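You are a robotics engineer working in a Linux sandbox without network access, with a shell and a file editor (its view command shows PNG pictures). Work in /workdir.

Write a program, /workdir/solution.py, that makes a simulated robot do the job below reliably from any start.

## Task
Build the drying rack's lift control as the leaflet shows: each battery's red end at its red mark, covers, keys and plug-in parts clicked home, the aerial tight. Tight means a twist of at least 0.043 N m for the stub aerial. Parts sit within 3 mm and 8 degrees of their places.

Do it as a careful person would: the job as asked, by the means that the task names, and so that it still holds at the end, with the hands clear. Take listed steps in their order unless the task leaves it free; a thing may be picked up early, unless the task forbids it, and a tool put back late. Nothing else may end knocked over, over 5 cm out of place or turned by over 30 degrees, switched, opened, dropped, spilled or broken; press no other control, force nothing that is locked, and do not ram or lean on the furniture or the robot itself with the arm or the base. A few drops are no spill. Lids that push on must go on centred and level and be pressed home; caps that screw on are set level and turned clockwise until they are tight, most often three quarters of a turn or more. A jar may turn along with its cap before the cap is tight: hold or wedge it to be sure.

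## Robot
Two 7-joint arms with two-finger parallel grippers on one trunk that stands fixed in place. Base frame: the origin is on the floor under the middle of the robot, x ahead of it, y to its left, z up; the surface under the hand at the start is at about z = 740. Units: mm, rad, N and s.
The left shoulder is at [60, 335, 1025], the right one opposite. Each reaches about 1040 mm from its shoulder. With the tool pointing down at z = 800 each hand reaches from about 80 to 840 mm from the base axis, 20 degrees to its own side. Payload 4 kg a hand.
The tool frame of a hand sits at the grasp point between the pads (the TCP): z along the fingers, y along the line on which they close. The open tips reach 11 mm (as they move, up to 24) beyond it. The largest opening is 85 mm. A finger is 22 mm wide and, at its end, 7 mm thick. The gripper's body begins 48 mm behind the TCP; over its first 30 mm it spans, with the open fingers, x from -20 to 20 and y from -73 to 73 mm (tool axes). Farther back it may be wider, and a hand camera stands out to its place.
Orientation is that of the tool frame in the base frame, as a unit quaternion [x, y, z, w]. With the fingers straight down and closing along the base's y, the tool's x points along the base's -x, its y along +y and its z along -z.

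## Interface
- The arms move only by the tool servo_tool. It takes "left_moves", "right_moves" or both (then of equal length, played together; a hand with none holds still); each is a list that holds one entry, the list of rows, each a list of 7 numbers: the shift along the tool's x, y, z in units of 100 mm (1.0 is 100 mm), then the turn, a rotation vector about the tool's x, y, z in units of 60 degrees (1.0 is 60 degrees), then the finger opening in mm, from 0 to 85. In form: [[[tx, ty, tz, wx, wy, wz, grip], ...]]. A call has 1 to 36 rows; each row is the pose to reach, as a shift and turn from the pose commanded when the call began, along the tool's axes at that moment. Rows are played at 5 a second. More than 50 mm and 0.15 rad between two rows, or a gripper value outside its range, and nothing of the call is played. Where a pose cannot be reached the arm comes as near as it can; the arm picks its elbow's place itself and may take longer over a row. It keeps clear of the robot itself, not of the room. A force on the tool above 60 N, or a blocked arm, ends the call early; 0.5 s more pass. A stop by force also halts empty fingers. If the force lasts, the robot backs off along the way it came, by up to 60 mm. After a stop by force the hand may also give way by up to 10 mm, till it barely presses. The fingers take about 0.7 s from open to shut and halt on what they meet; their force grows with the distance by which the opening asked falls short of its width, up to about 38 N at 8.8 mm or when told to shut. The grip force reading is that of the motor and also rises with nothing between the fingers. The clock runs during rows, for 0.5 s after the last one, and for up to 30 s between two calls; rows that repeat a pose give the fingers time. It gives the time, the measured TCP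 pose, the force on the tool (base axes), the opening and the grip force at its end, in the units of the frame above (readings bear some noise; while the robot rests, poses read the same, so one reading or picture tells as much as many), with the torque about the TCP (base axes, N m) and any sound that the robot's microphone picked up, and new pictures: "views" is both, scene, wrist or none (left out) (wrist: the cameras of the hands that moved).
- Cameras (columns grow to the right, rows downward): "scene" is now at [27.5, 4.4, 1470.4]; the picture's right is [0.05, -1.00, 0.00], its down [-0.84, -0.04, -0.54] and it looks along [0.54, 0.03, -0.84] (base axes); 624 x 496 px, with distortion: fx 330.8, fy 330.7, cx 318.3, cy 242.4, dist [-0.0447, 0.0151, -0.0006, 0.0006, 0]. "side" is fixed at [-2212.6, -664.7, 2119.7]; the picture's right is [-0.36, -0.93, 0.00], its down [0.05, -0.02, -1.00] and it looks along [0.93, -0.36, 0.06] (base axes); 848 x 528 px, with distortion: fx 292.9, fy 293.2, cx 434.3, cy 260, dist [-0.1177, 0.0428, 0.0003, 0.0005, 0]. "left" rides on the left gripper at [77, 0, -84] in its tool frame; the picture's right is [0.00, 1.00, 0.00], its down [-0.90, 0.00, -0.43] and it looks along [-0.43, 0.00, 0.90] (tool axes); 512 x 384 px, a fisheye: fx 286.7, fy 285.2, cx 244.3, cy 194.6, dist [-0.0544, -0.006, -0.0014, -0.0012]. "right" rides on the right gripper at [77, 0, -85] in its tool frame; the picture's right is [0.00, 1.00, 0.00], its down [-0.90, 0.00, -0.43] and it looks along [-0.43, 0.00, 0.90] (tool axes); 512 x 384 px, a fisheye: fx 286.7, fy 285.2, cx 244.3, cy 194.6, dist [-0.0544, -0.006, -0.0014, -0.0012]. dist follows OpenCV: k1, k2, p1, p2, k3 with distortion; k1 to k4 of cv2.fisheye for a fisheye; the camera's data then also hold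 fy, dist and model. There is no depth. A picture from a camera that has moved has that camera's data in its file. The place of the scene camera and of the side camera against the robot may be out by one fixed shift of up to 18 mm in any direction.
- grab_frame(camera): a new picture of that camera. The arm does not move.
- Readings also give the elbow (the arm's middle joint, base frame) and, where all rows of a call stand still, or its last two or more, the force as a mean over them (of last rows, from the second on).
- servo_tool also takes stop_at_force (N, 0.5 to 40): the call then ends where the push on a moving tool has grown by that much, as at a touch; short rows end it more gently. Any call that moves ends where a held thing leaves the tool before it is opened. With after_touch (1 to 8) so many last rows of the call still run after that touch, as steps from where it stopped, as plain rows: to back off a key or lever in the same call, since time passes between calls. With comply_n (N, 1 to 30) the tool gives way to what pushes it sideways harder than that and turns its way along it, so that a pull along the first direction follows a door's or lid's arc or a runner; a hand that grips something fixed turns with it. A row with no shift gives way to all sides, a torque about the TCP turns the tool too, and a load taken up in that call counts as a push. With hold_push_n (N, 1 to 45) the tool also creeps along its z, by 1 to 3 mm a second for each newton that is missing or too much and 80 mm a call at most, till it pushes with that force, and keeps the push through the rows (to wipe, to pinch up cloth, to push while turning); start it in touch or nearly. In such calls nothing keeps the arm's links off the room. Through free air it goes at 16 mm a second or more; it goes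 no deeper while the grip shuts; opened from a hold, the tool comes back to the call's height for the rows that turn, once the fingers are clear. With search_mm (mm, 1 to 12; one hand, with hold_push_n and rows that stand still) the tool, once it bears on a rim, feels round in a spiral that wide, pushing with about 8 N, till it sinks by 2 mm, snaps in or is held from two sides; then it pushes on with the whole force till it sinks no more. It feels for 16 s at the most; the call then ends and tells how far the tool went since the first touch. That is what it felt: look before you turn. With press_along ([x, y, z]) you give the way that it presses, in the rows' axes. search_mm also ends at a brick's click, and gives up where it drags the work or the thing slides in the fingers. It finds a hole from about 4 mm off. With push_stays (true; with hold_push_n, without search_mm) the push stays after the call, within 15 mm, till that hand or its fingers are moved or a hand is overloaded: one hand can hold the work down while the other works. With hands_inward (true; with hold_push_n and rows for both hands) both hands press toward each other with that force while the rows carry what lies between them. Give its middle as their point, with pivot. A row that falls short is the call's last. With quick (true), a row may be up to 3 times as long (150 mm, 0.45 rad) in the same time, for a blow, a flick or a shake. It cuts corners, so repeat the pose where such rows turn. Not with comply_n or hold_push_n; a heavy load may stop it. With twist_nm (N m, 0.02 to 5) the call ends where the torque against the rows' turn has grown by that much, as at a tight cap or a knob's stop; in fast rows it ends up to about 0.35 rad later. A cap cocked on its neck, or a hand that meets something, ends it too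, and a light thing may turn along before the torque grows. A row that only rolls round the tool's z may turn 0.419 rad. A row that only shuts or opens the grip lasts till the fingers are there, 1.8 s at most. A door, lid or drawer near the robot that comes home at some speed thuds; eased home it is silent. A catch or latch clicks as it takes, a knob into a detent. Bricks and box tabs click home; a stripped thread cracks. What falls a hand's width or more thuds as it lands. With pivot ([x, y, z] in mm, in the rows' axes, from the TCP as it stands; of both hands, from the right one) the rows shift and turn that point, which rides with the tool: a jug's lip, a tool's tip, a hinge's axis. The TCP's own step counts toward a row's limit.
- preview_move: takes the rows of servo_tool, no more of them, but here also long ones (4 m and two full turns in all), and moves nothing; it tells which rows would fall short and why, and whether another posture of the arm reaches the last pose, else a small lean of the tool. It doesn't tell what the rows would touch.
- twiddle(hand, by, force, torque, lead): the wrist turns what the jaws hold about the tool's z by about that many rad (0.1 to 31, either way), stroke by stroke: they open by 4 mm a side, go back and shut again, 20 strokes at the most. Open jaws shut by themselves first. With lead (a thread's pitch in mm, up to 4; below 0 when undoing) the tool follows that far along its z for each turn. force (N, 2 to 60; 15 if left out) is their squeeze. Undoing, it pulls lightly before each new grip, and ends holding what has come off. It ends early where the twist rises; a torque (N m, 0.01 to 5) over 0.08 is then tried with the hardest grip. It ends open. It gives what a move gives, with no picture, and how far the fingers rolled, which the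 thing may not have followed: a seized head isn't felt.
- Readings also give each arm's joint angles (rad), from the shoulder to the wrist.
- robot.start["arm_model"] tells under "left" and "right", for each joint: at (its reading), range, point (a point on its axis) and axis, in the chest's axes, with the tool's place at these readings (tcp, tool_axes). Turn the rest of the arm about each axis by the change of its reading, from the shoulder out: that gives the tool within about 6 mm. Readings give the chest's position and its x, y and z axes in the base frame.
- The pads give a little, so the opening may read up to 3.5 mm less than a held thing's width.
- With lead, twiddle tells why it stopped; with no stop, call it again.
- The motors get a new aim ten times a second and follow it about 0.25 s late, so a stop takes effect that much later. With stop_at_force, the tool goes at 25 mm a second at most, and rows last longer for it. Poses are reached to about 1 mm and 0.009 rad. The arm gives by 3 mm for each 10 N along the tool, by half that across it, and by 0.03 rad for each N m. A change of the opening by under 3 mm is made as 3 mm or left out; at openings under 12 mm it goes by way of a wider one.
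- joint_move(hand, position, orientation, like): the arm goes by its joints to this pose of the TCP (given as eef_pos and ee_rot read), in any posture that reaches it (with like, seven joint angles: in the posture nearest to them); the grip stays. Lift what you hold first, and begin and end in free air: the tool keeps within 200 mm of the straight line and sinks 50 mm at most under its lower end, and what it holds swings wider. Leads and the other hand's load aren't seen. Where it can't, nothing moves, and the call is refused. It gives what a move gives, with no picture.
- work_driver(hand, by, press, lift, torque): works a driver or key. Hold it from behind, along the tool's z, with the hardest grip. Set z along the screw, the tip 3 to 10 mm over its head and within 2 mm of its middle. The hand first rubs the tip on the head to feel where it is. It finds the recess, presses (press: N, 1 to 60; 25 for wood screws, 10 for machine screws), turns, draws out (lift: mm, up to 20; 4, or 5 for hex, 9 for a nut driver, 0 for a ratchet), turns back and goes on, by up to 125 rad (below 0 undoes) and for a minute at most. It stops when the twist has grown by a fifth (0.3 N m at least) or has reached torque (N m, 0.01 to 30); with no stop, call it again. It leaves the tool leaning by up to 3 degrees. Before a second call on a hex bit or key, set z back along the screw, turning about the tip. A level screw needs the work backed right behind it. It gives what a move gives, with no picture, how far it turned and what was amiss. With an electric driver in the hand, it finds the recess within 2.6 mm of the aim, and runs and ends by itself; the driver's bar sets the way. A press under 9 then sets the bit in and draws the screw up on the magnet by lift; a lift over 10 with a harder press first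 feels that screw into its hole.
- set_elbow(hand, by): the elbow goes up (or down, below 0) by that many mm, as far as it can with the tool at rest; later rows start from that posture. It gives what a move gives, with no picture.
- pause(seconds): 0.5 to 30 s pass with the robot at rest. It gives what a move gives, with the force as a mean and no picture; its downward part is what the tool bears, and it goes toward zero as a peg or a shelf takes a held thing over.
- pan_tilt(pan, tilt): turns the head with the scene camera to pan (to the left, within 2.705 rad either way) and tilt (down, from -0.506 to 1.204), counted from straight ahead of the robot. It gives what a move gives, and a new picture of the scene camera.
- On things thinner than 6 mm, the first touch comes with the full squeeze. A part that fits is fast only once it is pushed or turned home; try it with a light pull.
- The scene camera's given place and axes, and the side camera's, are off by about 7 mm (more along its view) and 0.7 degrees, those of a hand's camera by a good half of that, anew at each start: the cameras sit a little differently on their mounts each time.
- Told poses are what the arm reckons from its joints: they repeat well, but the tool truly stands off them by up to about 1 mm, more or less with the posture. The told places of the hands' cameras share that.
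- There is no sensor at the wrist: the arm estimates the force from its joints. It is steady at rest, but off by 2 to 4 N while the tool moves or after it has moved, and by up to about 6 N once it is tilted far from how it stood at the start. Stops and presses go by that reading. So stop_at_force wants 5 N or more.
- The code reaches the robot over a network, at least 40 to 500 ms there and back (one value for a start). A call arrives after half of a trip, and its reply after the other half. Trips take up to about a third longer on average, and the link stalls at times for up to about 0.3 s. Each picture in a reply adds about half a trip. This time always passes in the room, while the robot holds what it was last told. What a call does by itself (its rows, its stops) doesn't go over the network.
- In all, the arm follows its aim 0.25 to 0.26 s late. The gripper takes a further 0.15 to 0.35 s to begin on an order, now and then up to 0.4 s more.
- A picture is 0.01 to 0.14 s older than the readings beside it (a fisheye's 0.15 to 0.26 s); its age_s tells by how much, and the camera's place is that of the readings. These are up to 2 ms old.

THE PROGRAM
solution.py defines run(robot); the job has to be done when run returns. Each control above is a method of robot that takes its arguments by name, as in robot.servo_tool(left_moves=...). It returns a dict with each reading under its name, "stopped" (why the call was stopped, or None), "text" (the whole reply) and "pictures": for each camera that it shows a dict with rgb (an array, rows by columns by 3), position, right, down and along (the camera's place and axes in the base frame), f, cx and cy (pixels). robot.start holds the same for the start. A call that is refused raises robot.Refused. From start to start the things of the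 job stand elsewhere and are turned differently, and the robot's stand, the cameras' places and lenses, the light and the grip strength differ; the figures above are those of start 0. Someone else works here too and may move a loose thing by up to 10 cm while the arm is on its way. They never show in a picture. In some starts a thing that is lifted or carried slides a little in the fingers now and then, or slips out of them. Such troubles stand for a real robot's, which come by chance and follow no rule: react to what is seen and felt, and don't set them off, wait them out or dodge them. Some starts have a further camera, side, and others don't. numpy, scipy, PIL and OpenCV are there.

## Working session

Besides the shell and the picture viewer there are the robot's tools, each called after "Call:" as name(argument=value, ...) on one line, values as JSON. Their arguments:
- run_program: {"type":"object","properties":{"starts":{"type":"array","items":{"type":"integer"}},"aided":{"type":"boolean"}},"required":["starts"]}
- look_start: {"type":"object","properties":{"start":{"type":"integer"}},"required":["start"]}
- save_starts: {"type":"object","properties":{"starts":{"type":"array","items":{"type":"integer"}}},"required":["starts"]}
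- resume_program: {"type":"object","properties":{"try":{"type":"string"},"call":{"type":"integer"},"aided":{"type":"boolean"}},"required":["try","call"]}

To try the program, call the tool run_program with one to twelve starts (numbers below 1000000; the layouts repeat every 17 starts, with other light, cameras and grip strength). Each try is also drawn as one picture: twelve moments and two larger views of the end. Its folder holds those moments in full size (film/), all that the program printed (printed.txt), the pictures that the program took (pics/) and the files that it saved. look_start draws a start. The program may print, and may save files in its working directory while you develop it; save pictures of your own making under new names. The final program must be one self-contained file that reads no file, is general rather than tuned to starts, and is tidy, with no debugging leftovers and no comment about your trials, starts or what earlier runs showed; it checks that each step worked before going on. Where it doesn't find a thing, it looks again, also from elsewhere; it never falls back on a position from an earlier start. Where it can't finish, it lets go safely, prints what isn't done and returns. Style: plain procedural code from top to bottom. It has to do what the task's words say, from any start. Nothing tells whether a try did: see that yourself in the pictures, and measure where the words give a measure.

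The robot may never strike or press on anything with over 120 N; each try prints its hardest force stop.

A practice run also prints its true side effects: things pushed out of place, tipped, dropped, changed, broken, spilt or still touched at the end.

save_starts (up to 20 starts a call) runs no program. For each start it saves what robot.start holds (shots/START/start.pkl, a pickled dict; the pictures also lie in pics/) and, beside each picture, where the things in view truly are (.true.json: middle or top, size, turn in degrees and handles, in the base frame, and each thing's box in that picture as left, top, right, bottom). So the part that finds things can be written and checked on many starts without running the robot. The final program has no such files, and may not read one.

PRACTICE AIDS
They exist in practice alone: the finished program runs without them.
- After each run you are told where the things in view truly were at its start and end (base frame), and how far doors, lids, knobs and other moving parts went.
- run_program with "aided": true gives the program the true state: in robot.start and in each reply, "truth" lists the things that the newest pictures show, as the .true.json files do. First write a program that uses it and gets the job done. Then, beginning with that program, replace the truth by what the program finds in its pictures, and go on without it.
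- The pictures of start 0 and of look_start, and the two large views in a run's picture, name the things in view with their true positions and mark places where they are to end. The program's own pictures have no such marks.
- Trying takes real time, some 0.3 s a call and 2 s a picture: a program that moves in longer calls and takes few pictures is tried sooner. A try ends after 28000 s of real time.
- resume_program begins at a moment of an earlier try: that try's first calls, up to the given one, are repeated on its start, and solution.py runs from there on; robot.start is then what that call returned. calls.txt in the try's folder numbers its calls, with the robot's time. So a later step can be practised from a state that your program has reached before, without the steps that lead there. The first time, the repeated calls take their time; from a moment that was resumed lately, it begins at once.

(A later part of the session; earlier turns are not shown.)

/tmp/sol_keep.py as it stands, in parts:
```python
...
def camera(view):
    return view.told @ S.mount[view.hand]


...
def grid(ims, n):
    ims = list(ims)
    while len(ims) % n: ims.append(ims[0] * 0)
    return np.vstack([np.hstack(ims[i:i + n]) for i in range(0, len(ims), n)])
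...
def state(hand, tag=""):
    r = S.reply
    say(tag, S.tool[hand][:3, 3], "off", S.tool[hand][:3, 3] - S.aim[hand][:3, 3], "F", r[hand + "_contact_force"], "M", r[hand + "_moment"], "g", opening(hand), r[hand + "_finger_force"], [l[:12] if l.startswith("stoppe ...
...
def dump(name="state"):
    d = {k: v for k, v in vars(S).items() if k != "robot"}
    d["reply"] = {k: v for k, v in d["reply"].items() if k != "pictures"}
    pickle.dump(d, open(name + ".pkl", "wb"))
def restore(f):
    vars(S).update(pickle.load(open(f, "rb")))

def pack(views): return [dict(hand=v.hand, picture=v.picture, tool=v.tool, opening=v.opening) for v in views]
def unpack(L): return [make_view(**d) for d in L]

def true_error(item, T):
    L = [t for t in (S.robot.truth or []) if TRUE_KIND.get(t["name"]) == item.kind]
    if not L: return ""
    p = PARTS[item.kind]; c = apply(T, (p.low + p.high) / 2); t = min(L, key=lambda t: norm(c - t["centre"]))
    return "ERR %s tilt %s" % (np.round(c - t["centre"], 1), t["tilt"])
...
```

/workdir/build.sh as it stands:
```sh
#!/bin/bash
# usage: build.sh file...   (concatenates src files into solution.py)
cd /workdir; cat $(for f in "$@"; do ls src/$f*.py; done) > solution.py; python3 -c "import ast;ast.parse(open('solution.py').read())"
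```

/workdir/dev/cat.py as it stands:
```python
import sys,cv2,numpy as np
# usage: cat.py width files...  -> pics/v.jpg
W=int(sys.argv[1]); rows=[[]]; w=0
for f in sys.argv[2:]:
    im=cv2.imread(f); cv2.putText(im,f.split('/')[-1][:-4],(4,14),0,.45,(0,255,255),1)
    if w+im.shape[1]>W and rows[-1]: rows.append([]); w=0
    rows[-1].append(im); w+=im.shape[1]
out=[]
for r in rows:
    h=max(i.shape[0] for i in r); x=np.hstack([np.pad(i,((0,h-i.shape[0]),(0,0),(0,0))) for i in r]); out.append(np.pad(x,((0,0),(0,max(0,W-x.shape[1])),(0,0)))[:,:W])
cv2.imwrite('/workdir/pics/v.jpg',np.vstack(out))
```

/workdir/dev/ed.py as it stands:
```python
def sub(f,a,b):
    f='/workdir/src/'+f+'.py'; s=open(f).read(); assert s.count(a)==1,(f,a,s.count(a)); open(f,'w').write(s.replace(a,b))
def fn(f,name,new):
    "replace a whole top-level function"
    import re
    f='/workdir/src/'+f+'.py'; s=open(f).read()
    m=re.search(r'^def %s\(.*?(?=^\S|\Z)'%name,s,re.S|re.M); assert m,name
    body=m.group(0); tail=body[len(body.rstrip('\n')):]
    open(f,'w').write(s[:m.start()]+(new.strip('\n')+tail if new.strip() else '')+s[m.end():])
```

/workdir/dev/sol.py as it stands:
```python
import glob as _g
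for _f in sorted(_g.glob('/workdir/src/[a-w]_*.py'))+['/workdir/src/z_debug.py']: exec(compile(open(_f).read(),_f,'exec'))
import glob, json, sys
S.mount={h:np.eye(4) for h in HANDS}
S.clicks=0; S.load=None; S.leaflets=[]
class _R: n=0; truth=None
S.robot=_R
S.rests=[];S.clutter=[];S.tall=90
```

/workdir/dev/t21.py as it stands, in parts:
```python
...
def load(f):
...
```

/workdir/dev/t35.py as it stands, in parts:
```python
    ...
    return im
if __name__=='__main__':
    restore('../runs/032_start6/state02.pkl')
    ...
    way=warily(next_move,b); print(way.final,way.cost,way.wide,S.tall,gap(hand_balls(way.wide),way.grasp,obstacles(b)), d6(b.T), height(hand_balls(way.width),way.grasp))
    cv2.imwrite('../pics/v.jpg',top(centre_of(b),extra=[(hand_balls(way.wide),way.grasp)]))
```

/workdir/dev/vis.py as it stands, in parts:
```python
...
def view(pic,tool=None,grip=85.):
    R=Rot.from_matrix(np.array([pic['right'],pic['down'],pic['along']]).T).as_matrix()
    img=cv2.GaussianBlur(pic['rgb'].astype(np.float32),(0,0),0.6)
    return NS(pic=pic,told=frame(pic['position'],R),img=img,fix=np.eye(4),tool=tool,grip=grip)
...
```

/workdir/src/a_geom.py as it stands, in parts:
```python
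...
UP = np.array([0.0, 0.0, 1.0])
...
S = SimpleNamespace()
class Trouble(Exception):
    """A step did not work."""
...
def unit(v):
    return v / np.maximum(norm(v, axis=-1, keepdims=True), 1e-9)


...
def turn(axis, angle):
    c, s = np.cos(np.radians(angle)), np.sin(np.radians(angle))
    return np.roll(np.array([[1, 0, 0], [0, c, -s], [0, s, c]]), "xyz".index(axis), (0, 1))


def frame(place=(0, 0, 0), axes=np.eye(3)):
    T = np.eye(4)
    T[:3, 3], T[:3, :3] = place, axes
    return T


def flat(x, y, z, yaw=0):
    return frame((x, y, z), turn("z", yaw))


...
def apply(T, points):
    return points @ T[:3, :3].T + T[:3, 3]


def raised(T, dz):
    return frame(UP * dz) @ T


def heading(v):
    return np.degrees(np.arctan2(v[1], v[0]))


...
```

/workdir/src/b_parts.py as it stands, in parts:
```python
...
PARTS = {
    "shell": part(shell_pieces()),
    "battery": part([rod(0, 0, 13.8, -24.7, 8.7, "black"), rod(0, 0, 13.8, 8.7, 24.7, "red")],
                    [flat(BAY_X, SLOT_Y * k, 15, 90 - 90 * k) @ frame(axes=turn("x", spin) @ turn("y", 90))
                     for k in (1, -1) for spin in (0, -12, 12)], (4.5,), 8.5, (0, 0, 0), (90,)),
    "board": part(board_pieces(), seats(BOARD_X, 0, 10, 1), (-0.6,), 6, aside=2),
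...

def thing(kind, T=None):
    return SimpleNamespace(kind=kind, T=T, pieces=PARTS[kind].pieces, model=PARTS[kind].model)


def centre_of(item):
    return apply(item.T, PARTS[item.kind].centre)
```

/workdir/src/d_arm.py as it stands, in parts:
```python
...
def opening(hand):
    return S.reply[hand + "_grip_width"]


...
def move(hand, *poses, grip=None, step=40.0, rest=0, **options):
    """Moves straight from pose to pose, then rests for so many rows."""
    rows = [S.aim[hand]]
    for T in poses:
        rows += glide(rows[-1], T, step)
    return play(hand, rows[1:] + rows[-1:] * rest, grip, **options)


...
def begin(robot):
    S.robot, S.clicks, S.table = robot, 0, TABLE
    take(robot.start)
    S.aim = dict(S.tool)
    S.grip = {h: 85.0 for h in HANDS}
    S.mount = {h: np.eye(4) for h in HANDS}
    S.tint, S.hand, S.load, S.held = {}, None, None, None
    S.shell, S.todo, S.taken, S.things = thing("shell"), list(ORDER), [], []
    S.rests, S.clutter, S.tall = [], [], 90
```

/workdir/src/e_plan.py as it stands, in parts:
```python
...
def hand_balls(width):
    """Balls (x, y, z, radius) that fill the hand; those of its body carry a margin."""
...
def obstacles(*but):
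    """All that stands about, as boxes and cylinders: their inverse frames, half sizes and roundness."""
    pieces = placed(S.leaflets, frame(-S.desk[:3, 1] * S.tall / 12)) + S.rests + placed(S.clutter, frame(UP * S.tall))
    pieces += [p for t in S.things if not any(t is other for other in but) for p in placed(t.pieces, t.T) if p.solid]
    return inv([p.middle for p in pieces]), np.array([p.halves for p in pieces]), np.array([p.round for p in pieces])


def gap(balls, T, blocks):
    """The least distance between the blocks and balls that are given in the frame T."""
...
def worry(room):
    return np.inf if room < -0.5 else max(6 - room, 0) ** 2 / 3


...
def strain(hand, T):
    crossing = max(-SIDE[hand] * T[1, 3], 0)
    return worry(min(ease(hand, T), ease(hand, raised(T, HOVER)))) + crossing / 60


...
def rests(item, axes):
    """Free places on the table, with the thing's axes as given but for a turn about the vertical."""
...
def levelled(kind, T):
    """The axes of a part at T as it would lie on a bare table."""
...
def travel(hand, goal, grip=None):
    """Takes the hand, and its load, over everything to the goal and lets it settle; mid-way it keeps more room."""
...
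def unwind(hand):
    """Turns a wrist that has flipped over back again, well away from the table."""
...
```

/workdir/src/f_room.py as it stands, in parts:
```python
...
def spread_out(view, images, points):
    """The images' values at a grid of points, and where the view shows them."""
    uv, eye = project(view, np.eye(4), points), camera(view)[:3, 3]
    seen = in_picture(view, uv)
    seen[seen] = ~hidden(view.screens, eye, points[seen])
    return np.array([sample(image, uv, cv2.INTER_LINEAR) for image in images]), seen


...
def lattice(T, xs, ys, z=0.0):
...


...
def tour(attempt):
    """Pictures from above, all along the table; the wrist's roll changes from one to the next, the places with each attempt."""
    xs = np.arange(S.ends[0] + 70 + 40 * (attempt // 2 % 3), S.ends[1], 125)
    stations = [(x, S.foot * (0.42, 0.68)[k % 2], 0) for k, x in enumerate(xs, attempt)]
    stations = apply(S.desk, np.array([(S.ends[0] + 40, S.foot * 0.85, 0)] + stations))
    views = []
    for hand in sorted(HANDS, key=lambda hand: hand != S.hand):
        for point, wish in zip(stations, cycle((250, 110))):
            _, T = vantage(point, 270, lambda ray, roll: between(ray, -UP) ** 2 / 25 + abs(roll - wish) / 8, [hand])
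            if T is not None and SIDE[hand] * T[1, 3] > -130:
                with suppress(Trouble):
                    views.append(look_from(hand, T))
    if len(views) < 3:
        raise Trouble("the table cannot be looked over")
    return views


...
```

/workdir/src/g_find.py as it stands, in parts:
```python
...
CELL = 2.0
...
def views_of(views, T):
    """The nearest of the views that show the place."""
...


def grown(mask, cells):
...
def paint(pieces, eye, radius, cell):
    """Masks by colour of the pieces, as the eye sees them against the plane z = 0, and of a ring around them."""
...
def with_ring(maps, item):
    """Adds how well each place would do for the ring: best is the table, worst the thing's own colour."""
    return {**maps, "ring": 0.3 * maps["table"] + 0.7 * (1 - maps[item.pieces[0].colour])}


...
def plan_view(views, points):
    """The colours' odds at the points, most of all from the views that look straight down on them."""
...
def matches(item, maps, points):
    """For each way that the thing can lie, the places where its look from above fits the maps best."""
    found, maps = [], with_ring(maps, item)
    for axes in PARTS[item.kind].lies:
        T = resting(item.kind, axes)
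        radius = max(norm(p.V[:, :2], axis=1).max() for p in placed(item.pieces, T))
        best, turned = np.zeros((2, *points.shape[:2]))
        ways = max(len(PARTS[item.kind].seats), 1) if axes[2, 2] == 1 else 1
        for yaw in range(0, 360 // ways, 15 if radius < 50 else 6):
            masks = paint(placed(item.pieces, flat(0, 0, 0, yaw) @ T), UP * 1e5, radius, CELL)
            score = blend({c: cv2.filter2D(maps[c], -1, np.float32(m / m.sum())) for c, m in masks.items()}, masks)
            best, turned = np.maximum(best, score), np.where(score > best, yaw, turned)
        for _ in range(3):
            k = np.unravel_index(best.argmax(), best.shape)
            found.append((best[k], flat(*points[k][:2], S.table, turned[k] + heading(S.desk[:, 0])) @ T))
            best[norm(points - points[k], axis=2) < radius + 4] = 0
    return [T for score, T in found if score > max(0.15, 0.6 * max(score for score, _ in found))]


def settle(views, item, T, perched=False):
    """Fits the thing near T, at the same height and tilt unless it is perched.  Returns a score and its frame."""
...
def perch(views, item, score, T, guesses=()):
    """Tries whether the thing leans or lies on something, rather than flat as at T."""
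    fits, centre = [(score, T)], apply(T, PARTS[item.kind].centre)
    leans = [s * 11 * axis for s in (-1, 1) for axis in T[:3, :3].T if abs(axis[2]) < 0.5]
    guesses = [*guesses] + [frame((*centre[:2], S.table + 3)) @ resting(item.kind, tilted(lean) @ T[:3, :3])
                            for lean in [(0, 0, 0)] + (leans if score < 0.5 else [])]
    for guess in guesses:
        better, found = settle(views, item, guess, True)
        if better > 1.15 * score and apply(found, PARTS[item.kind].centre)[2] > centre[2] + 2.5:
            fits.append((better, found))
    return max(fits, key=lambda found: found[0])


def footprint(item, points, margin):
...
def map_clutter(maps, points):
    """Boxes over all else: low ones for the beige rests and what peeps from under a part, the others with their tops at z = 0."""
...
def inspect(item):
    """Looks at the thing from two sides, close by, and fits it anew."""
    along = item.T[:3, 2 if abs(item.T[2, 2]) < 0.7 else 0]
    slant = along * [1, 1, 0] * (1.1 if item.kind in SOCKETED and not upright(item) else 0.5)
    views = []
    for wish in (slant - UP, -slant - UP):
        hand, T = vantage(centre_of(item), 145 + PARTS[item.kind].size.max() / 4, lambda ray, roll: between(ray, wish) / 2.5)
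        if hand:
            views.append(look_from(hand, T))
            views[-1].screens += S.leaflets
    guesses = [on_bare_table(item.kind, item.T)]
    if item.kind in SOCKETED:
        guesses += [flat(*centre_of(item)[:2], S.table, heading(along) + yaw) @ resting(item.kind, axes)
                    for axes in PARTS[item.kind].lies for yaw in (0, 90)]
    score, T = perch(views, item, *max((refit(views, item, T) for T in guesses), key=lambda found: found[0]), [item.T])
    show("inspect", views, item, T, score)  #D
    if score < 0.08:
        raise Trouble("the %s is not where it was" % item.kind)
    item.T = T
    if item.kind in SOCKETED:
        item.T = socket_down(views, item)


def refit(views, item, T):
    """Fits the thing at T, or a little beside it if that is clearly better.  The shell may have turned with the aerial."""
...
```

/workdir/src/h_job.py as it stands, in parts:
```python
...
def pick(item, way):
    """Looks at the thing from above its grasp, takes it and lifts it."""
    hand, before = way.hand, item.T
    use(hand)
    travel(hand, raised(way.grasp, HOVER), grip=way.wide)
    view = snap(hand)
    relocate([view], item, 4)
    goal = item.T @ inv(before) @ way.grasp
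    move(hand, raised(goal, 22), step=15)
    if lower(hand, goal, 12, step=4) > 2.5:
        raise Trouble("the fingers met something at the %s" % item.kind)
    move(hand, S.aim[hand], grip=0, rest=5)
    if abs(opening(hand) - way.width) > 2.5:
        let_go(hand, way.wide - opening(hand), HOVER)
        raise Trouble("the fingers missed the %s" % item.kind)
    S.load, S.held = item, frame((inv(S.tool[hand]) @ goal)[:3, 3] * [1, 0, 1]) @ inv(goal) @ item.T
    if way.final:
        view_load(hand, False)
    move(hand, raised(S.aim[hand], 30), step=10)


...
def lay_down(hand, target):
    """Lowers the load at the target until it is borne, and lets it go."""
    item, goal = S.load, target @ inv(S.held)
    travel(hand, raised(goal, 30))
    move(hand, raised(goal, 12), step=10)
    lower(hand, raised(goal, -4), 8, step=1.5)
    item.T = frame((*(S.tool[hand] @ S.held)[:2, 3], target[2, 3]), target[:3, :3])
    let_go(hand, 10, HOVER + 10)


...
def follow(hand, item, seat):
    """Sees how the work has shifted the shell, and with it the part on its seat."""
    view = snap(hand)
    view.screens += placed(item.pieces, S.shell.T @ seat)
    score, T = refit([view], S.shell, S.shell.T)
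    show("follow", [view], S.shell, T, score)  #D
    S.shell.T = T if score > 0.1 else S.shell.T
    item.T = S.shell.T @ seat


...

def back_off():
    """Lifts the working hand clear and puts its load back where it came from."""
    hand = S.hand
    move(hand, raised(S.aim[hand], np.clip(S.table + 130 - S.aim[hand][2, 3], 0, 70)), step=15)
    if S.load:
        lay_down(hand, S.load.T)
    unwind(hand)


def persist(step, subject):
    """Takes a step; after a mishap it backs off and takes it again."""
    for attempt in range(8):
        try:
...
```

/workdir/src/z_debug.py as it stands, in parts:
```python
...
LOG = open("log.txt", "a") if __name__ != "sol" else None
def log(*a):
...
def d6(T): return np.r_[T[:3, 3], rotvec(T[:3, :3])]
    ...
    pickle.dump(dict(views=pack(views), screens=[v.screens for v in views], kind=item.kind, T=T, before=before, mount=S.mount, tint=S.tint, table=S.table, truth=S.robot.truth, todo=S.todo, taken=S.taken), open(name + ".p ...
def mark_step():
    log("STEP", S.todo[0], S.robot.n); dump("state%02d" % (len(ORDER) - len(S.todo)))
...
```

```bash
cd /workdir/dev; export OMP_NUM_THREADS=1 OPENBLAS_NUM_THREADS=1; cp -r ../src ../src_old3; python3 - <<'EOF'
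from ed import *
fn('b_parts','thing','''
def thing(kind, T=None):
    """A part in the room; floor is the height over the table of what it lies on."""
    return SimpleNamespace(kind=kind, T=T, floor=0.0, pieces=PARTS[kind].pieces, model=PARTS[kind].model)
''')
sub('g_find','''    """Adds how well each place would do for the ring: best is the table, worst the thing's own colour."""
    return {**maps, "ring": 0.3 * maps["table"] + 0.7''','''    """Adds how well each place would do for the ring: best is the table, worst the thing's own colour."""
    return {**maps, "ring": 0.3 * (1 if item.floor else maps["table"]) + 0.7''')
sub('g_find','turned[k] + heading(S.desk[:, 0])) @ T))','turned[k] + heading(points[0, 1] - points[0, 0])) @ T))')
sub('g_find','frame((*centre[:2], S.table + 3)) @ resting','frame((*centre[:2], S.table + item.floor + 3)) @ resting')
fn('g_find','locate','''
def on_shell(views, kind):
    """Looks for a part that has fallen on the shell, among the colours that the shell doesn't have there."""
    own = paint(S.shell.pieces, UP * 1e5, 140, CELL)
    steps = CELL * (np.arange(len(own["ring"])) - len(own["ring"]) // 2)
    points = lattice(S.shell.T, steps, steps, 25)
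    near = np.abs(steps)[:, None] < 35 + PARTS[kind].size.max() / 2
    maps = {colour: np.float32(values * near * (1 - 0.8 * grown(own.get(colour, False & own["ring"]), 1)))
            for colour, values in plan_view(views, points).items()}
    found = [(0, thing(kind))]
    for floor in (27.5,) if "plate" not in S.todo else (4, 12, 20, 27.5):
        item = thing(kind)
        item.floor = floor
        fits = [settle(views, item, raised(T, floor), True) for T in matches(item, maps, points)]
        if fits:
            score, item.T = perch(views, item, *max(fits, key=lambda fitted: fitted[0]))
            found.append((score, item))
    return max(found, key=lambda fitted: fitted[0])


def locate(views, kinds):
    """Finds the shell and these loose parts, the large ones first, and maps all else that is in the way."""
    points = lattice(S.desk, np.arange(S.ends[0] - 20, S.ends[1], CELL), np.arange(-10, S.wall, CELL), 10)
    views = [SimpleNamespace(**{**vars(view), "screens": view.screens + S.leaflets}) for view in views]
    maps = plan_view(views, points)
    S.things = []
    for item in [S.shell] + [thing(kind) for kind in sorted(kinds, key=lambda kind: -PARTS[kind].size.prod())]:
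        found = [settle(views, item, T) for T in matches(item, maps, points)] or [(0, np.eye(4))]
        doubts = [1 if item is S.shell else 1 + (norm(T[:3, 3] - S.shell.T[:3, 3]) / 600) ** 4 for _, T in found]
        (score, T), doubt = max(zip(found, doubts), key=lambda pair: pair[0][0] / pair[1])
        if 0 < score < 0.7 and item is not S.shell:
            score, T = perch(views, item, score, T)
        log("  locate", item.kind, "%.2f" % score, d6(T))  #D
        score /= doubt
        if item.kind == S.handled and score < 0.4:
            better, fallen = on_shell(views, item.kind)
            log("  on shell", item.kind, "%.2f" % better, fallen.floor, better and d6(fallen.T), better and true_error(fallen, fallen.T))  #D
            if better > score:
                score, item, T = better, fallen, fallen.T
        if score > 0.12:
            item.T = T
        elif item is not S.shell:
            continue
        elif not S.handled:
            raise Trouble("the shell is not to be seen")
        S.things.append(item)
        taken = footprint(item, points, 4)
        for colour in maps:
            maps[colour][taken] = 0.8 * (colour == "table")
    map_clutter(maps, points)
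''')
sub('g_find','''    score, T = perch(views, item, *max((refit(views, item, T) for T in guesses), key=lambda found: found[0]), [item.T])
''','''    fits = [refit(views, item, raised(T, item.floor)) for T in guesses]
    score, T = perch(views, item, *max(fits, key=lambda found: found[0]), [item.T])
''')
sub('d_arm','S.tint, S.hand, S.load, S.held = {}, None, None, None','S.tint, S.hand, S.load, S.held, S.handled = {}, None, None, None, None')
sub('h_job','''    S.load, S.held = item, frame(''','''    S.load, S.handled = item, item.kind
    S.held = frame(''')
sub('h_job','''    item.T = frame((*(S.tool[hand] @ S.held)[:2, 3], target[2, 3]), target[:3, :3])
''','''    item.T, item.floor = frame((*(S.tool[hand] @ S.held)[:2, 3], target[2, 3]), target[:3, :3]), 0.0
''')
sub('h_job','''    item.T = S.shell.T @ seat
    if home:''','''    item.T, item.floor = S.shell.T @ seat, apply(seat, PARTS[kind].body)[:, 2].min()
    if home:''')
fn('h_job','back_off','''
def back_off():
    """Lifts the working hand clear and puts its load back where it came from, or else on a bare spot."""
    hand, item = S.hand, S.load
    move(hand, raised(S.aim[hand], np.clip(S.table + 130 - S.aim[hand][2, 3], 0, 70)), step=15)
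    if item:
        blocks, balls = obstacles(item), hand_balls(opening(hand) + 10)
        spots = rests(item, levelled(item.kind, item.T)) if item.floor else []
        costs = [cost + strain(hand, T @ inv(S.held)) + worry(gap(balls, T @ inv(S.held), blocks)) for T, cost in spots]
        lay_down(hand, spots[np.argmin(costs)][0] if spots else item.T)
    unwind(hand)
''')
sub('z_debug','''def mark_step():''','''def keep_tour(views):
    pickle.dump(dict(views=pack(views), truth=[t for L in S.robot.truths[-len(views):] for t in L]), open("%03d_tour.pkl" % S.robot.n, "wb")); dump("%03d_state" % S.robot.n)
    S.robot.truth = [t for L in S.robot.truths[-len(views):] for t in L]
def mark_step():''')
sub('f_room','''        raise Trouble("the table cannot be looked over")
''','''        raise Trouble("the table cannot be looked over")
    if LOG and attempt: keep_tour(views)  #D
''')
EOF
echo "S.handled=None" >> sol.py; cat > ../src/x6_exp.py <<'EOF'

# ---- practice: drop parts over the shell
_engage, _done = engage, set()
def engage(hand, seat):
    kind = S.load.kind; n = len(S.todo); seed = int(abs(S.robot.start["left_eef_pos"][0]) * 10)
    rng = np.random.default_rng(seed + n)
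    if (n + seed) % 2 == 0 and n not in _done:
        _done.add(n)
        off = S.shell.T @ frame((rng.uniform(-18, 18), rng.uniform(-12, 12), PARTS[kind].entry + 28)) @ seat @ flat(0, 0, 0, 0)
        travel(hand, frame(off[:3, 3], turn("z", rng.uniform(-15, 15)) @ off[:3, :3]) @ inv(S.held))
        S.load = None
        move(hand, S.aim[hand], grip=opening(hand) + 10, rest=5)
        raise Trouble("DROP %s" % kind)
    _engage(hand, seat)
EOF
cd ..; ./build.sh a_ b_ c_ d_ e_ f_ g_ h_ z_ x6_; cd dev; cat > t37.py <<'EOF'
from sol import *
restore('../runs/032_start9/state.pkl'); S.handled='plate'
for t in S.things+[S.shell]: t.floor=0.
d=pickle.load(open('../runs/032_start9/198_inspect_plate.pkl','rb')); S.robot.truth=d['truth']
t0=time.time(); s,it=on_shell(unpack(d['views']),'plate'); print(s,it.floor,d6(it.T),true_error(it,it.T),time.time()-t0)
EOF
python3 t37.py
```

```text
0.5575815120727016 4 [651.51 128.07 751.07   0.22  -0.05 -46.63] ERR [ 0.5  0.  -0.2] tilt 0 3.7149293422698975
```

```bash
cd /workdir/dev; export OMP_NUM_THREADS=1 OPENBLAS_NUM_THREADS=1; python3 - <<'EOF'
from ed import *
sub('g_find','''        doubts = [1 if item is S.shell else 1 + (norm(T[:3, 3] - S.shell.T[:3, 3]) / 600) ** 4 for _, T in found]
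''','''        reach = 600 if item is not S.shell else 150 if S.handled else None
        doubts = [1 + (norm(T[:3, 3] - S.shell.T[:3, 3]) / reach) ** 4 if reach else 1 for _, T in found]
''')
EOF
cd ..; ./build.sh a_ b_ c_ d_ e_ f_ g_ h_ z_ x6_; cd dev; cat > t38.py <<'EOF'
from sol import *
import sol
d=pickle.load(open('../runs/034_start9/survey.pkl','rb')); restore('../runs/034_start9/state00.pkl'); S.handled='red'; S.shell.floor=0.
S.robot.truth=[t for L in d['truths'] for t in L]
locate(unpack(d['views']),S.todo)
EOF
python3 t38.py
```

```text
  locate shell 0.62 [632.8  166.56 740.05  -0.    -0.   -44.88]
  locate plate 0.62 [518.52 102.47 739.95   0.    -0.   119.5 ]
  locate cover 0.73 [795.47  67.75 740.03   0.    -0.    44.03]
  locate board 0.46 [ 385.75  234.06  746.55    6.8     1.16 -114.97]
  locate battery 0.45 [495.17 306.83 750.42  21.74  86.64 -20.94]
  locate battery 0.45 [515.86 346.84 751.37  22.84  84.87 -19.59]
  locate aerial 0.26 [643.41 -40.61 751.62 -91.34  64.14  78.01]
  locate wheel 0.65 [734.54 -60.81 740.05   0.    -0.   -26.01]
  locate green 0.29 [ 670.51 -114.04  747.91  -87.13   55.7    87.13]
  locate yellow 0.68 [714.54  46.36 747.91 -38.1   84.03  38.1 ]
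  locate red 0.65 [652.3  242.08 747.91  34.55  85.11 -34.55]
  locate blue 0.55 [ 739.67 -185.17  747.88   29.37   86.48  -29.37]
  locate radio 0.55 [607.67 282.86 740.02  -0.    -0.   -32.82]
  locate buzzer 0.60 [722.12 185.59 740.01   0.     0.   -44.8 ]
```

Call:
run_program(starts=[10,11,13,7], aided=true)

```text
start 10: the program ran to its end; ended at 2621 s after 1155 calls; force stops 0; side effects: none; picture: runs/035_start10/film.png
truly, at the start (base frame, mm): control back shell middle [627.0, 145.0, 748.0], turned -43.0 degrees; battery middle [459.0, 279.0, 750.0], turned -52.0 degrees; battery middle [463.0, 344.0, 747.0], turned 172.0 degrees; circuit board middle [411.0, 196.0, 761.0], turned 134.0 degrees; radio module middle [374.0, 135.0, 745.0], turned -88.0 degrees; buzzer middle [546.0, 246.0, 745.0], turned -121.0 degrees; control face plate middle [532.0, -4.0, 749.0], turned -40.0 degrees; battery cover middle [714.0, 5.0, 749.0], turned 67.0 degrees; dimmer wheel middle [707.0, -134.0, 747.0], turned -152.0 degrees; stub aerial middle [616.0, -118.0, 748.0], turned -153.0 degrees; green key cap middle [609.0, 52.0, 748.0], turned 160.0 degrees; red key cap middle [807.0, -14.0, 748.0], turned 74.0 degrees; blue key cap middle [670.0, -193.0, 748.0], turned -59.0 degrees; yellow key cap middle [526.0, 109.0, 748.0], turned 88.0 degrees; control leaflet middle [710.0, 243.0, 887.0], turned -44.0 degrees; battery rest middle [495.0, 270.0, 743.0], turned -48.0 degrees
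truly, at the end (base frame, mm): 
Trying again, as DROP battery.
Trying again, as the fingers missed the battery.
Trying again, as the fingers missed the battery.
Trying again, as the fingers missed the battery.
Trying again, as DROP buzzer.
Trying again, as the buzzer does not go in.
Trying again, as the buzzer is not where it was.
Trying again, as the buzzer does not go in.
Trying again, as the fingers missed the buzzer.
Trying again, as the buzzer does not go in.
Trying again, as the buzzer does not go in.
Trying again, as the buzzer does not go in.
Stopped, as eight attempts have failed.  Not built in: buzzer, radio, cover, plate, aerial, wheel, green, yellow, red, blue.
calls 1155 clock 2620.4 cpu 251

start 11: the program ran to its end; ended at 1980 s after 874 calls; force stops 0; side effects: none; picture: runs/035_start11/film.png
truly, at the start (base frame, mm): control back shell middle [547.0, -41.0, 748.0], turned -51.0 degrees; battery middle [390.0, 141.0, 747.0], turned -139.0 degrees; battery middle [485.0, 218.0, 747.0], turned 39.0 degrees; circuit board middle [328.0, 37.0, 759.0], turned 57.0 degrees; radio module middle [366.0, -59.0, 745.0], turned -119.0 degrees; buzzer middle [567.0, -189.0, 745.0], turned 33.0 degrees; control face plate middle [457.0, -103.0, 749.0], turned 141.0 degrees; battery cover middle [687.0, -204.0, 749.0], turned 131.0 degrees; dimmer wheel middle [610.0, -333.0, 747.0], turned -106.0 degrees; stub aerial middle [586.0, -240.0, 748.0], turned 118.0 degrees; green key cap middle [374.0, -130.0, 748.0], turned -158.0 degrees; red key cap middle [650.0, -130.0, 748.0], turned -51.0 degrees; blue key cap middle [611.0, -168.0, 748.0], turned -109.0 degrees; yellow key cap middle [673.0, -56.0, 748.0], turned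 56.0 degrees; large gear middle [732.0, -336.0, 744.0], turned -45.0 degrees; control leaflet middle [678.0, 70.0, 887.0], turned -45.0 degrees
truly, at the end (base frame, mm): control back shell middle [549.0, -39.0, 748.0], turned -50.0 degrees; battery middle [498.0, 2.0, 755.0], turned 130.0 degrees; battery middle [517.0, 19.0, 755.0], turned -50.0 degrees; circuit board middle [572.0, -66.0, 763.0], turned -50.0 degrees; radio module middle [366.0, -59.0, 745.0], turned -119.0 degrees; buzzer middle [606.0, -78.0, 758.0], turned -78.0 degrees; control face plate middle [457.0, -103.0, 749.0], turned 141.0 degrees; battery cover middle [687.0, -204.0, 749.0], turned 131.0 degrees; dimmer wheel middle [610.0, -333.0, 747.0], turned -106.0 degrees; stub aerial middle [586.0, -240.0, 748.0], turned 118.0 degrees; green key cap middle [374.0, -130.0, 748.0], turned -158.0 degrees; red key cap middle [650.0, -130.0, 748.0], turned -51.0 degrees; blue key cap middle [611.0, -168.0, 748.0], turned -109.0 degrees; yellow key cap middle [673.0, -56.0, 748.0], turned 56.0 degrees; battery rest middle [444.0, 118.0, 743.0], turned -45.0 degrees; board rest middle [384.0, 29.0, 744.0], turned -36.0 degrees
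Trying again, as DROP battery.
Trying again, as the fingers missed the board.
Trying again, as DROP buzzer.
Trying again, as the fingers missed the buzzer.
Trying again, as the buzzer is not where it was.
Trying again, as the fingers missed the buzzer.
Trying again, as the fingers missed the buzzer.
Trying again, as the fingers missed the buzzer.
Trying again, as the fingers missed the buzzer.
Trying again, as the buzzer is not where it was.
Stopped, as eight attempts have failed.  Not built in: buzzer, radio, cover, plate, aerial, wheel, green, yellow, red, blue.
calls 874 clock 1979.9 cpu 213

start 13: the program ran to its end; ended at 1541 s after 687 calls; force stops 0; side effects: none; picture: runs/035_start13/film.png
truly, at the start (base frame, mm): control back shell middle [562.0, 95.0, 748.0], turned -45.0 degrees; battery middle [382.0, 262.0, 747.0], turned -19.0 degrees; battery middle [490.0, 228.0, 747.0], turned -31.0 degrees; circuit board middle [374.0, 67.0, 758.0], turned -60.0 degrees; radio module middle [324.0, 119.0, 745.0], turned -47.0 degrees; buzzer middle [544.0, 211.0, 745.0], turned -136.0 degrees; control face plate middle [510.0, -55.0, 749.0], turned -50.0 degrees; battery cover middle [683.0, -11.0, 749.0], turned -134.0 degrees; dimmer wheel middle [630.0, -51.0, 747.0], turned -33.0 degrees; stub aerial middle [640.0, -124.0, 748.0], turned -148.0 degrees; green key cap middle [706.0, -252.0, 748.0], turned 29.0 degrees; red key cap middle [645.0, -258.0, 748.0], turned -141.0 degrees; blue key cap middle [850.0, -33.0, 748.0], turned -131.0 degrees; yellow key cap middle [544.0, 24.0, 748.0], turned -138.0 degrees; board rest middle [378.0, 180.0, 744.0], turned -45.0 degrees; control leaflet middle [678.0, 211.0, 887.0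], turned -45.0 degrees
truly, at the end (base frame, mm): control back shell middle [564.0, 96.0, 748.0], turned -45.0 degrees; circuit board middle [589.0, 71.0, 763.0], turned -45.0 degrees; buzzer middle [612.0, 65.0, 758.0], turned -47.0 degrees; control face plate middle [508.0, -24.0, 749.0], turned -50.0 degrees; battery cover middle [683.0, -11.0, 749.0], turned -134.0 degrees; dimmer wheel middle [630.0, -51.0, 747.0], turned -33.0 degrees; stub aerial middle [640.0, -124.0, 748.0], turned -148.0 degrees; green key cap middle [706.0, -252.0, 748.0], turned 29.0 degrees; red key cap middle [645.0, -258.0, 748.0], turned -141.0 degrees; blue key cap middle [850.0, -33.0, 748.0], turned -131.0 degrees; yellow key cap middle [544.0, 24.0, 748.0], turned -138.0 degrees; battery rest middle [444.0, 260.0, 743.0], turned -44.0 degrees; board rest middle [378.0, 180.0, 744.0], turned -45.0 degrees; control leaflet middle [678.0, 211.0, 887.0], turned -45.0 degrees; large gear middle [732.0, -194.0, 744.0], turned -45.0 degrees; guide roller middle [757.0, -297.0, 753.0], turned -45.0 degrees
Trying again, as DROP battery.
Trying again, as DROP board.
Trying again, as the fingers missed the board.
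Trying again, as DROP radio.
Trying again, as the radio is not to be seen.
Trying again, as the radio is not to be seen.
Trying again, as the radio is not to be seen.
Trying again, as the radio is not to be seen.
Trying again, as the radio is not to be seen.
Trying again, as the radio is not to be seen.
Trying again, as the radio is not to be seen.
Stopped, as eight attempts have failed.  Not built in: radio, cover, plate, aerial, wheel, green, yellow, red, blue.
calls 687 clock 1540.8 cpu 217

start 7: the program ran to its end; ended at 2329 s after 1083 calls; force stops 0; side effects: none; picture: runs/035_start7/film.png
truly, at the start (base frame, mm): control back shell middle [584.0, 133.0, 748.0], turned 136.0 degrees; battery middle [412.0, 246.0, 747.0], turned -117.0 degrees; battery middle [490.0, 248.0, 751.0], turned -42.0 degrees; circuit board middle [388.0, 116.0, 759.0], turned 133.0 degrees; radio module middle [344.0, 47.0, 745.0], turned -111.0 degrees; buzzer middle [497.0, 36.0, 745.0], turned -63.0 degrees; control face plate middle [560.0, -37.0, 749.0], turned -57.0 degrees; battery cover middle [715.0, -45.0, 749.0], turned -142.0 degrees; dimmer wheel middle [420.0, 6.0, 747.0], turned -140.0 degrees; stub aerial middle [654.0, -177.0, 748.0], turned -110.0 degrees; green key cap middle [677.0, 10.0, 748.0], turned 168.0 degrees; red key cap middle [434.0, -45.0, 748.0], turned -73.0 degrees; blue key cap middle [620.0, -114.0, 748.0], turned -46.0 degrees; yellow key cap middle [695.0, -145.0, 748.0], turned -81.0 degrees; board rest middle [414.0, 145.0, 744.0], turned -45.0 degrees; battery rest middle [475.0, 231.0, 743.0], turned -42.0 degrees
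truly, at the end (base frame, mm): control back shell middle [590.0, 129.0, 748.0], turned 134.0 degrees; battery middle [627.0, 73.0, 755.0], turned 134.0 degrees; battery middle [645.0, 90.0, 755.0], turned -47.0 degrees; circuit board middle [566.0, 154.0, 763.0], turned 134.0 degrees; radio module middle [344.0, 47.0, 745.0], turned -111.0 degrees; buzzer middle [560.0, 160.0, 760.0], turned -136.0 degrees; control face plate middle [560.0, -37.0, 749.0], turned -57.0 degrees; battery cover middle [715.0, -45.0, 749.0], turned -142.0 degrees; dimmer wheel middle [420.0, 6.0, 747.0], turned -140.0 degrees; stub aerial middle [654.0, -177.0, 748.0], turned -110.0 degrees; green key cap middle [677.0, 10.0, 748.0], turned 168.0 degrees; red key cap middle [434.0, -45.0, 748.0], turned -73.0 degrees; blue key cap middle [620.0, -114.0, 748.0], turned -46.0 degrees; yellow key cap middle [695.0, -145.0, 748.0], turned -81.0 degrees; battery rest middle [476.0, 231.0, 743.0], turned -42.0 degrees; board rest middle [414.0, 145.0, 744.0], turned -44.0 degrees
Trying again, as DROP battery.
Trying again, as the fingers missed the battery.
Trying again, as the board is not where it was.
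Trying again, as DROP buzzer.
Trying again, as the buzzer does not go in.
Trying again, as the buzzer does not go in.
Trying again, as the buzzer does not go in.
Trying again, as the buzzer does not go in.
Trying again, as the buzzer is not where it was.
Trying again, as the buzzer is not where it was.
Trying again, as the fingers missed the buzzer.
Stopped, as eight attempts have failed.  Not built in: buzzer, radio, cover, plate, aerial, wheel, green, yellow, red, blue.
calls 1083 clock 2329.2 cpu 229
```

```bash
cd /workdir; q() { sed 's/ el \[.*\] q \[[^]]*\]//; s/  */ /g' | cut -c1-135; }; for s in 11 13; do echo == $s; grep -B9 "TROUBLE the fingers missed the board" runs/035_start$s/log.txt | grep -v "travel\|grab" | q | tail -8; grep -B14 "TROUBLE the fingers missed the board" runs/035_start$s/log.txt | grep "^board\|inspect" | q; done; echo == 7; sed -n '/STEP board/,/TROUBLE/p' runs/035_start7/log.txt | grep -v "^  #\|travel" | q; echo == 10 battery; sed -n '/STEP battery/,/STEP board/p' runs/035_start10/log.txt | grep "on shell\|inspect\|^battery\|TROUBLE\|relocate bat" | q; grep -B3 "TROUBLE the fingers missed the battery" runs/035_start10/log.txt | grep -v TROUBLE | q | awk 'NR%4==1'
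```

```text
== 11
 #278 servo l 2 [331.0, 35.9, 805.3] F [0.6, -0.5, 0.5] g 61.1
 relocate board 0.49 shift [-0.08 0.07 -0. ] turn [-0. 0. 0.02] z 6.8 ERR [ 0.5 0.2 -0.3] tilt 16
 #280 servo l 2 [330.8, 35.8, 782.5] F [-0.7, 0.4, 1.0] g 61.1
 #281 servo l 7 {'stop_at_force': 12} [331.4, 35.9, 760.8] F [0.1, -0.2, 0.6] g 61.1
 #282 servo l 6 [333.9, 33.2, 767.6] F [3.0, -0.9, 15.1] g 38.1
 #283 servo l 4 [334.0, 33.6, 767.9] F [0.9, -0.2, -0.4] g 61.4
 #284 servo l 6 [331.2, 36.1, 805.7] F [-0.7, -1.1, 0.2] g 61.4
TROUBLE the fingers missed the board
== 13
 #284 servo l 4 [582.5, 83.4, 833.2] F [-0.4, 0.2, -0.1] g 60.7
 relocate board 0.17 shift [ 1.44 -1.43 -0. ] turn [0. 0. 1.05] z 27.5 ERR [ 0.9 0.9 13.8] tilt 6
 #286 servo l 2 [583.8, 81.6, 809.9] F [-0.5, 0.4, 0.3] g 60.7
 #287 servo l 7 {'stop_at_force': 12} [583.9, 81.6, 787.9] F [1.3, 0.4, -0.1] g 60.7
 #288 servo l 6 [584.3, 82.1, 788.5] F [-0.9, 0.5, 0.1] g 4.8
 #289 servo l 4 [584.1, 82.2, 788.0] F [0.3, -0.3, -0.7] g 61.2
 #290 servo l 6 [584.0, 82.1, 833.0] F [1.5, -0.6, -1.1] g 61.2
TROUBLE the fingers missed the board
board left True 12.9 [582.45 83.34 787.9 ] lean 0 call 280
== 7
STEP board 273
 inspect board 0.43 shift [-0.37 0.3 0.74] turn [-0.04 -0.2 0.09] z 7.0 ERR [-0.3 0.8 -0.1] tilt 15
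board left False 27.8 [389.72 118.71 761.11] lean 1 call 282
 relocate board 0.01 shift [ 2.63 0.95 -0. ] turn [-0. -0. -0.33] z 7.0 ERR [-4.7 30.8 1.9] tilt 10
TROUBLE the board is not where it was
== 10 battery
 inspect battery 0.48 shift [-0.07 -0.46 -0.01] turn [-0. 0. -0.34] z 6.9 ERR [ 0.9 0.4 -0.1] tilt 0
battery left True 3.3 [463.89 344.36 768.91] lean 0 call 64
 relocate battery 0.55 shift [-0.53 1. -0. ] turn [-0. -0. 0.55] z 6.9 ERR [ 0.4 1.4 -0.1] tilt 0
 inspect battery 0.39 shift [ 0.35 -0.34 0.49] turn [-5.03 4.72 -1.23] z 10.1 ERR [-0.2 1.3 0.1] tilt 7
battery left True 14.3 [456.7 282.98 771.9 ] lean 9 call 100
 relocate battery 0.52 shift [ 0.01 0.45 -0. ] turn [ 0. 0. -0.91] z 10.1 ERR [-0.2 1.8 0.1] tilt 7
TROUBLE DROP battery
 on shell battery 0.19 20 [587.55 199.75 757.35 39.76 87.34 -32.51] ERR [-0.4 0.7 0.4] tilt 47
 inspect battery 0.19 shift [-2.05 0.06 9.59] turn [-5.17 -0.69 -0.11] z 26.9 ERR [-2.5 0.8 9.9] tilt 47
battery left True 10.9 [585.5 199.8 788.92] lean 0 call 163
 relocate battery 0.15 shift [ 1.98 -0.35 0. ] turn [ 0. 0. -0.18] z 26.9 ERR [-0.5 0.5 9.9] tilt 47
TROUBLE the fingers missed the battery
 on shell battery 0.18 20 [587.49 199.82 756.36 31.86 89.89 -40.41] ERR [-0.5 1.8 -0.6] tilt 47
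 inspect battery 0.18 shift [-2.07 0.06 10.58] turn [ 2.8 -6.8 -0.9] z 26.9 ERR [-2.6 1.9 9.9] tilt 47
battery left True 10.9 [585.42 199.88 788.92] lean 0 call 222
 relocate battery 0.18 shift [ 2.21 -0.92 0. ] turn [0. 0. 1.01] z 26.9 ERR [-0.4 1. 9.9] tilt 47
TROUBLE the fingers missed the battery
 on shell battery 0.18 27.5 [587.72 200.35 764.96 35.36 78.02 -33.18] ERR [-0.3 2.3 8. ] tilt 47
 inspect battery 0.12 shift [-1.36 -2.15 9.48] turn [ 1.44 6.91 -1.55] z 34.4 ERR [-1.6 0.2 17.4] tilt 47
battery left True 10.9 [586.36 198.2 796.41] lean 0 call 277
 relocate battery 0.13 shift [ 2. 0.14 -0. ] turn [-0. -0. 1.06] z 34.4 ERR [ 0.4 0.3 17.4] tilt 47
TROUBLE the fingers missed the battery
 on shell battery 0.18 12 [587.44 199.88 756.7 38.55 87.3 -33.84] ERR [-0.6 1.9 -0.3] tilt 47
 inspect battery 0.17 shift [ 0.44 -1.56 2.24] turn [-3.69 -1.28 0.85] z 18.9 ERR [-0.1 0.3 1.9] tilt 47
battery left True 16.9 [584.89 201.33 781.92] lean 10 call 331
 relocate battery 0.18 shift [0.19 0.96 0. ] turn [ 0. 0. -1.25] z 18.9 ERR [0.1 1.3 1.9] tilt 47
 #171 servo l 6 [587.1, 199.3, 788.8] F [0.2, -0.5, 0.0] g 0.0
 #229 servo l 6 [587.6, 199.5, 788.8] F [-0.2, -0.3, -1.4] g 0.0
 #284 servo l 6 [588.2, 198.1, 796.4] F [1.3, 0.2, -2.3] g 0.0
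```

```bash
cd /workdir; q() { sed 's/ el \[.*\] q \[[^]]*\]//; s/  */ /g' | cut -c1-125; }; for s in 10 11 7; do echo == $s; sed -n '/DROP buzzer/,$p' runs/035_start$s/log.txt | grep "on shell\|inspect\|locate buzzer .... \[" | head -3 | q; done; sed -n '/DROP radio/,$p' runs/035_start13/log.txt | grep "on shell\|inspect\|locate radio" | head -4 | q; ls runs/035_start13/*tour.pkl | tail -7 | head -2; python3 dev/cat.py 1200 $(for s in 10 11 7; do ls runs/035_start$s/*inspect_buzzer.jpg | sed -n '2p'; ls runs/035_start$s/*relocate_buzzer.jpg | sed -n '2p'; done)
```

```text
== 10
 locate buzzer 0.43 [695.64 160.61 743.75 5.16 -0.14 -43.16]
 inspect buzzer 0.12 shift [ 0.92 2.21 -3.73] turn [-4.62 2.02 -0.83] z -0.0 ERR [ 0.4 1.5 -2.1] tilt 145
 inspect buzzer 0.28 shift [ 2.83 2.42 -0.01] turn [0. 0. 1.12] z -0.0 ERR [ 4.1 3.2 -2.1] tilt 144
== 11
 locate buzzer 0.29 [595.64 -42.6 740.01 -0. -0. -44.33]
 on shell buzzer 0.39 4 [595.58 -41.63 741.89 14.82 5.14 -49.41] ERR [ -5.5 34.1 -45.3] tilt 2
 inspect buzzer 0.19 shift [-0.4 -1.17 2.24] turn [-15.13 1.45 0.46] z 4.0 ERR [ -5.9 33.2 -43.1] tilt 2
== 7
 locate buzzer 0.17 [1036.14 -590.72 740. -0. 0. -44.95]
 on shell buzzer 0.28 12 [538.1 172.51 754.46 -4.47 -11.05 133.84] ERR [-0.5 -0.1 1.3] tilt 180
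 inspect buzzer 0.31 shift [0.88 0.26 0.24] turn [-4.19 3.71 1.17] z 14.7 ERR [0.5 0.3 1.6] tilt 180
 locate radio 0.05 [ 984.1 -368.57 740. 0. -0. 44.57]
 on shell radio 0.02 12 [683.22 14.87 757.3 -49.71 -19.92 43.96] ERR [ 89.6 -61.5 0.2] tilt 90
 locate radio 0.07 [ 875.06 -270.78 739.98 0. -0. -45.66]
 on shell radio 0.01 20 [690.15 22.87 762.35 -50.06 -57.9 -6.68] ERR [ 95.9 -52.9 3.4] tilt 90
runs/035_start13/441_tour.pkl
runs/035_start13/480_tour.pkl
```

View /workdir/pics/v.jpg

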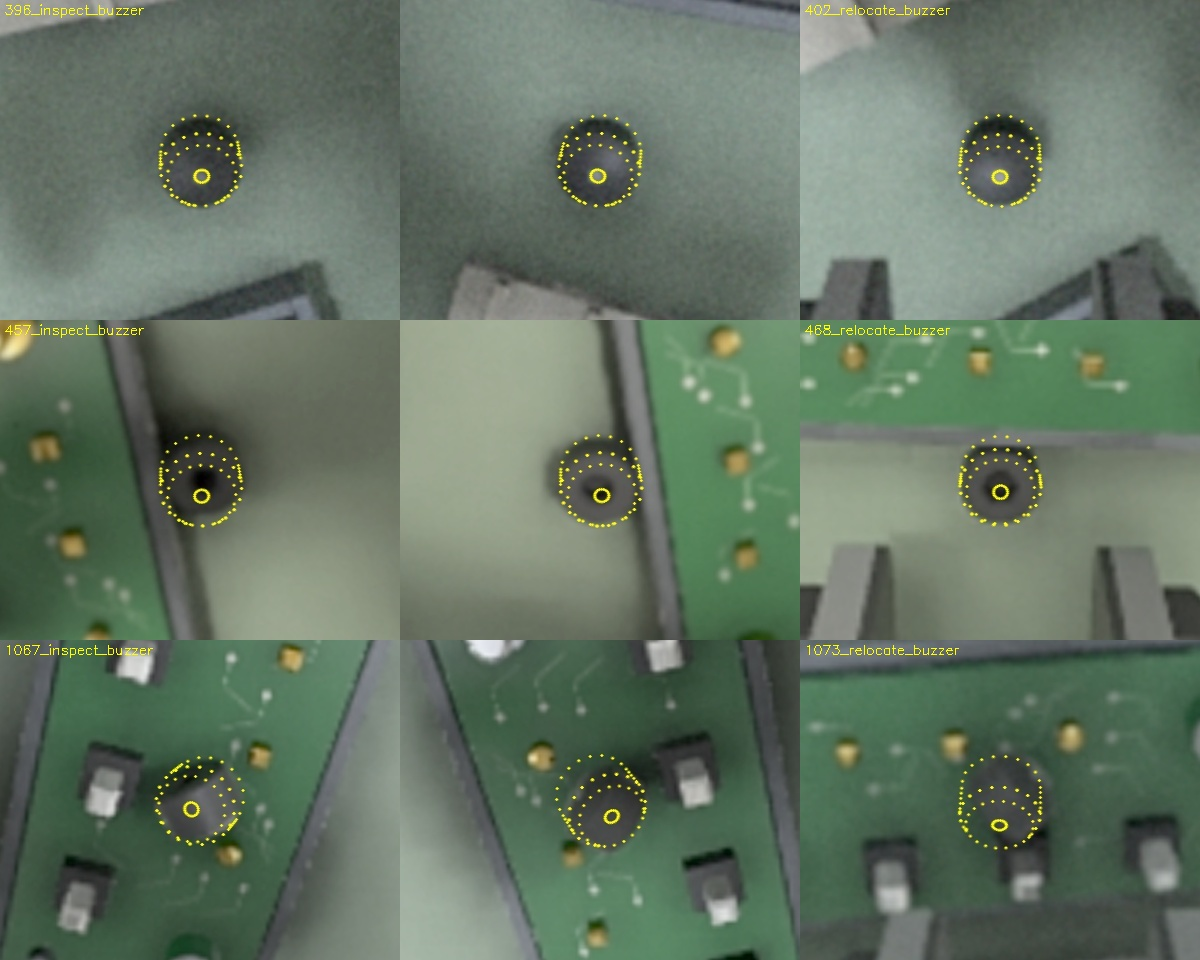

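```bash
cd /workdir; q() { sed 's/ el \[.*\] q \[[^]]*\]//; s/  */ /g' | cut -c1-110; }; sed -n '/DROP buzzer/,$p' runs/035_start11/log.txt | grep "on shell\|locate buzzer .... \[" | q | cut -c1-62 | paste - - | head -7; cd dev; export OMP_NUM_THREADS=1 OPENBLAS_NUM_THREADS=1; cat > t39.py <<'EOF'
from sol import *
def load_tour(f):
    restore(f.replace('_tour','_state')); d=pickle.load(open(f,'rb')); S.robot.truth=d['truth']; return unpack(d['views'])
def mosaic(views,T,z=15,w=130,h=60,scale=3):
    pts=lattice(T,np.arange(-w,w,1/scale),np.arange(h,-h,-1/scale),z); tot=0; W=1e-6
    for v in views:
        (a,b,c),seen=spread_out(v,[v.image[...,k] for k in (2,1,0)],pts)
        wt=seen*np.maximum(unit(camera(v)[:3,3]-pts)[...,2],0)**10; tot=tot+np.dstack([a,b,c])*wt[...,None]; W=W+wt
    return np.uint8(255*(np.clip(tot/W[...,None],0,255)/255)**.7)
if __name__=='__main__':
    ims=[]
    for f in sys.argv[1:]:
        views=load_tour(f); ims.append(mosaic(views,S.shell.T,scale=2.3)); print(f,len(views),len(views_of(views,S.shell.T)))
    cv2.imwrite('../pics/v.jpg',grid(ims,2))
EOF
python3 t39.py $(ls ../runs/035_start11/*tour.pkl | sed -n '3p') ../runs/035_start13/441_tour.pkl $(ls ../runs/035_start10/*tour.pkl | grep -v "/1[0-9][0-9][0-9]_" | sed -n '1p')  $(ls ../runs/035_start13/*tour.pkl | sed -n '2p')
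```

```text
 locate buzzer 0.29 [595.64 -42.6 740.01 -0. -0. -44.33]	 on shell buzzer 0.39 4 [595.58 -41.63 741.89 14.82 5.14 -49.4
 locate buzzer 0.30 [594.92 -42.89 740.02 0. 0. -44. ]	 on shell buzzer 0.41 12 [595.01 -42.64 741.87 4.83 -3.48 -49.
 locate buzzer 0.30 [594.86 -42.61 740.02 -0. -0. -45.26]	 on shell buzzer 0.42 4 [594.77 -42.44 742.07 4.55 2.46 -50.34
 locate buzzer 0.27 [595.06 -43.4 740.01 -0. -0. -44.09]	 on shell buzzer 0.36 4 [595.49 -43.62 741.07 0.35 -5.82 -50.8
 locate buzzer 0.30 [598.12 -47.46 740.03 -0. 0. -43.84]	 on shell buzzer 0.44 4 [598.44 -47.34 742.21 7.6 -4.01 -51.75
 locate buzzer 0.33 [ 706.97 -108.95 740. 0. -0. -45.26]	 on shell buzzer 0.13 12 [536.58 -2.59 750.29 -16.21 19.32 -50
 locate buzzer 0.39 [ 707.58 -110.19 740. 0. -0. -42.61]	 on shell buzzer 0.16 4 [472.37 16.06 744.9 6.84 -18.61 -50.41
../runs/035_start11/448_tour.pkl 13 9
../runs/035_start13/441_tour.pkl 8 2
../runs/035_start10/159_tour.pkl 13 6
../runs/035_start13/276_tour.pkl 13 6
```

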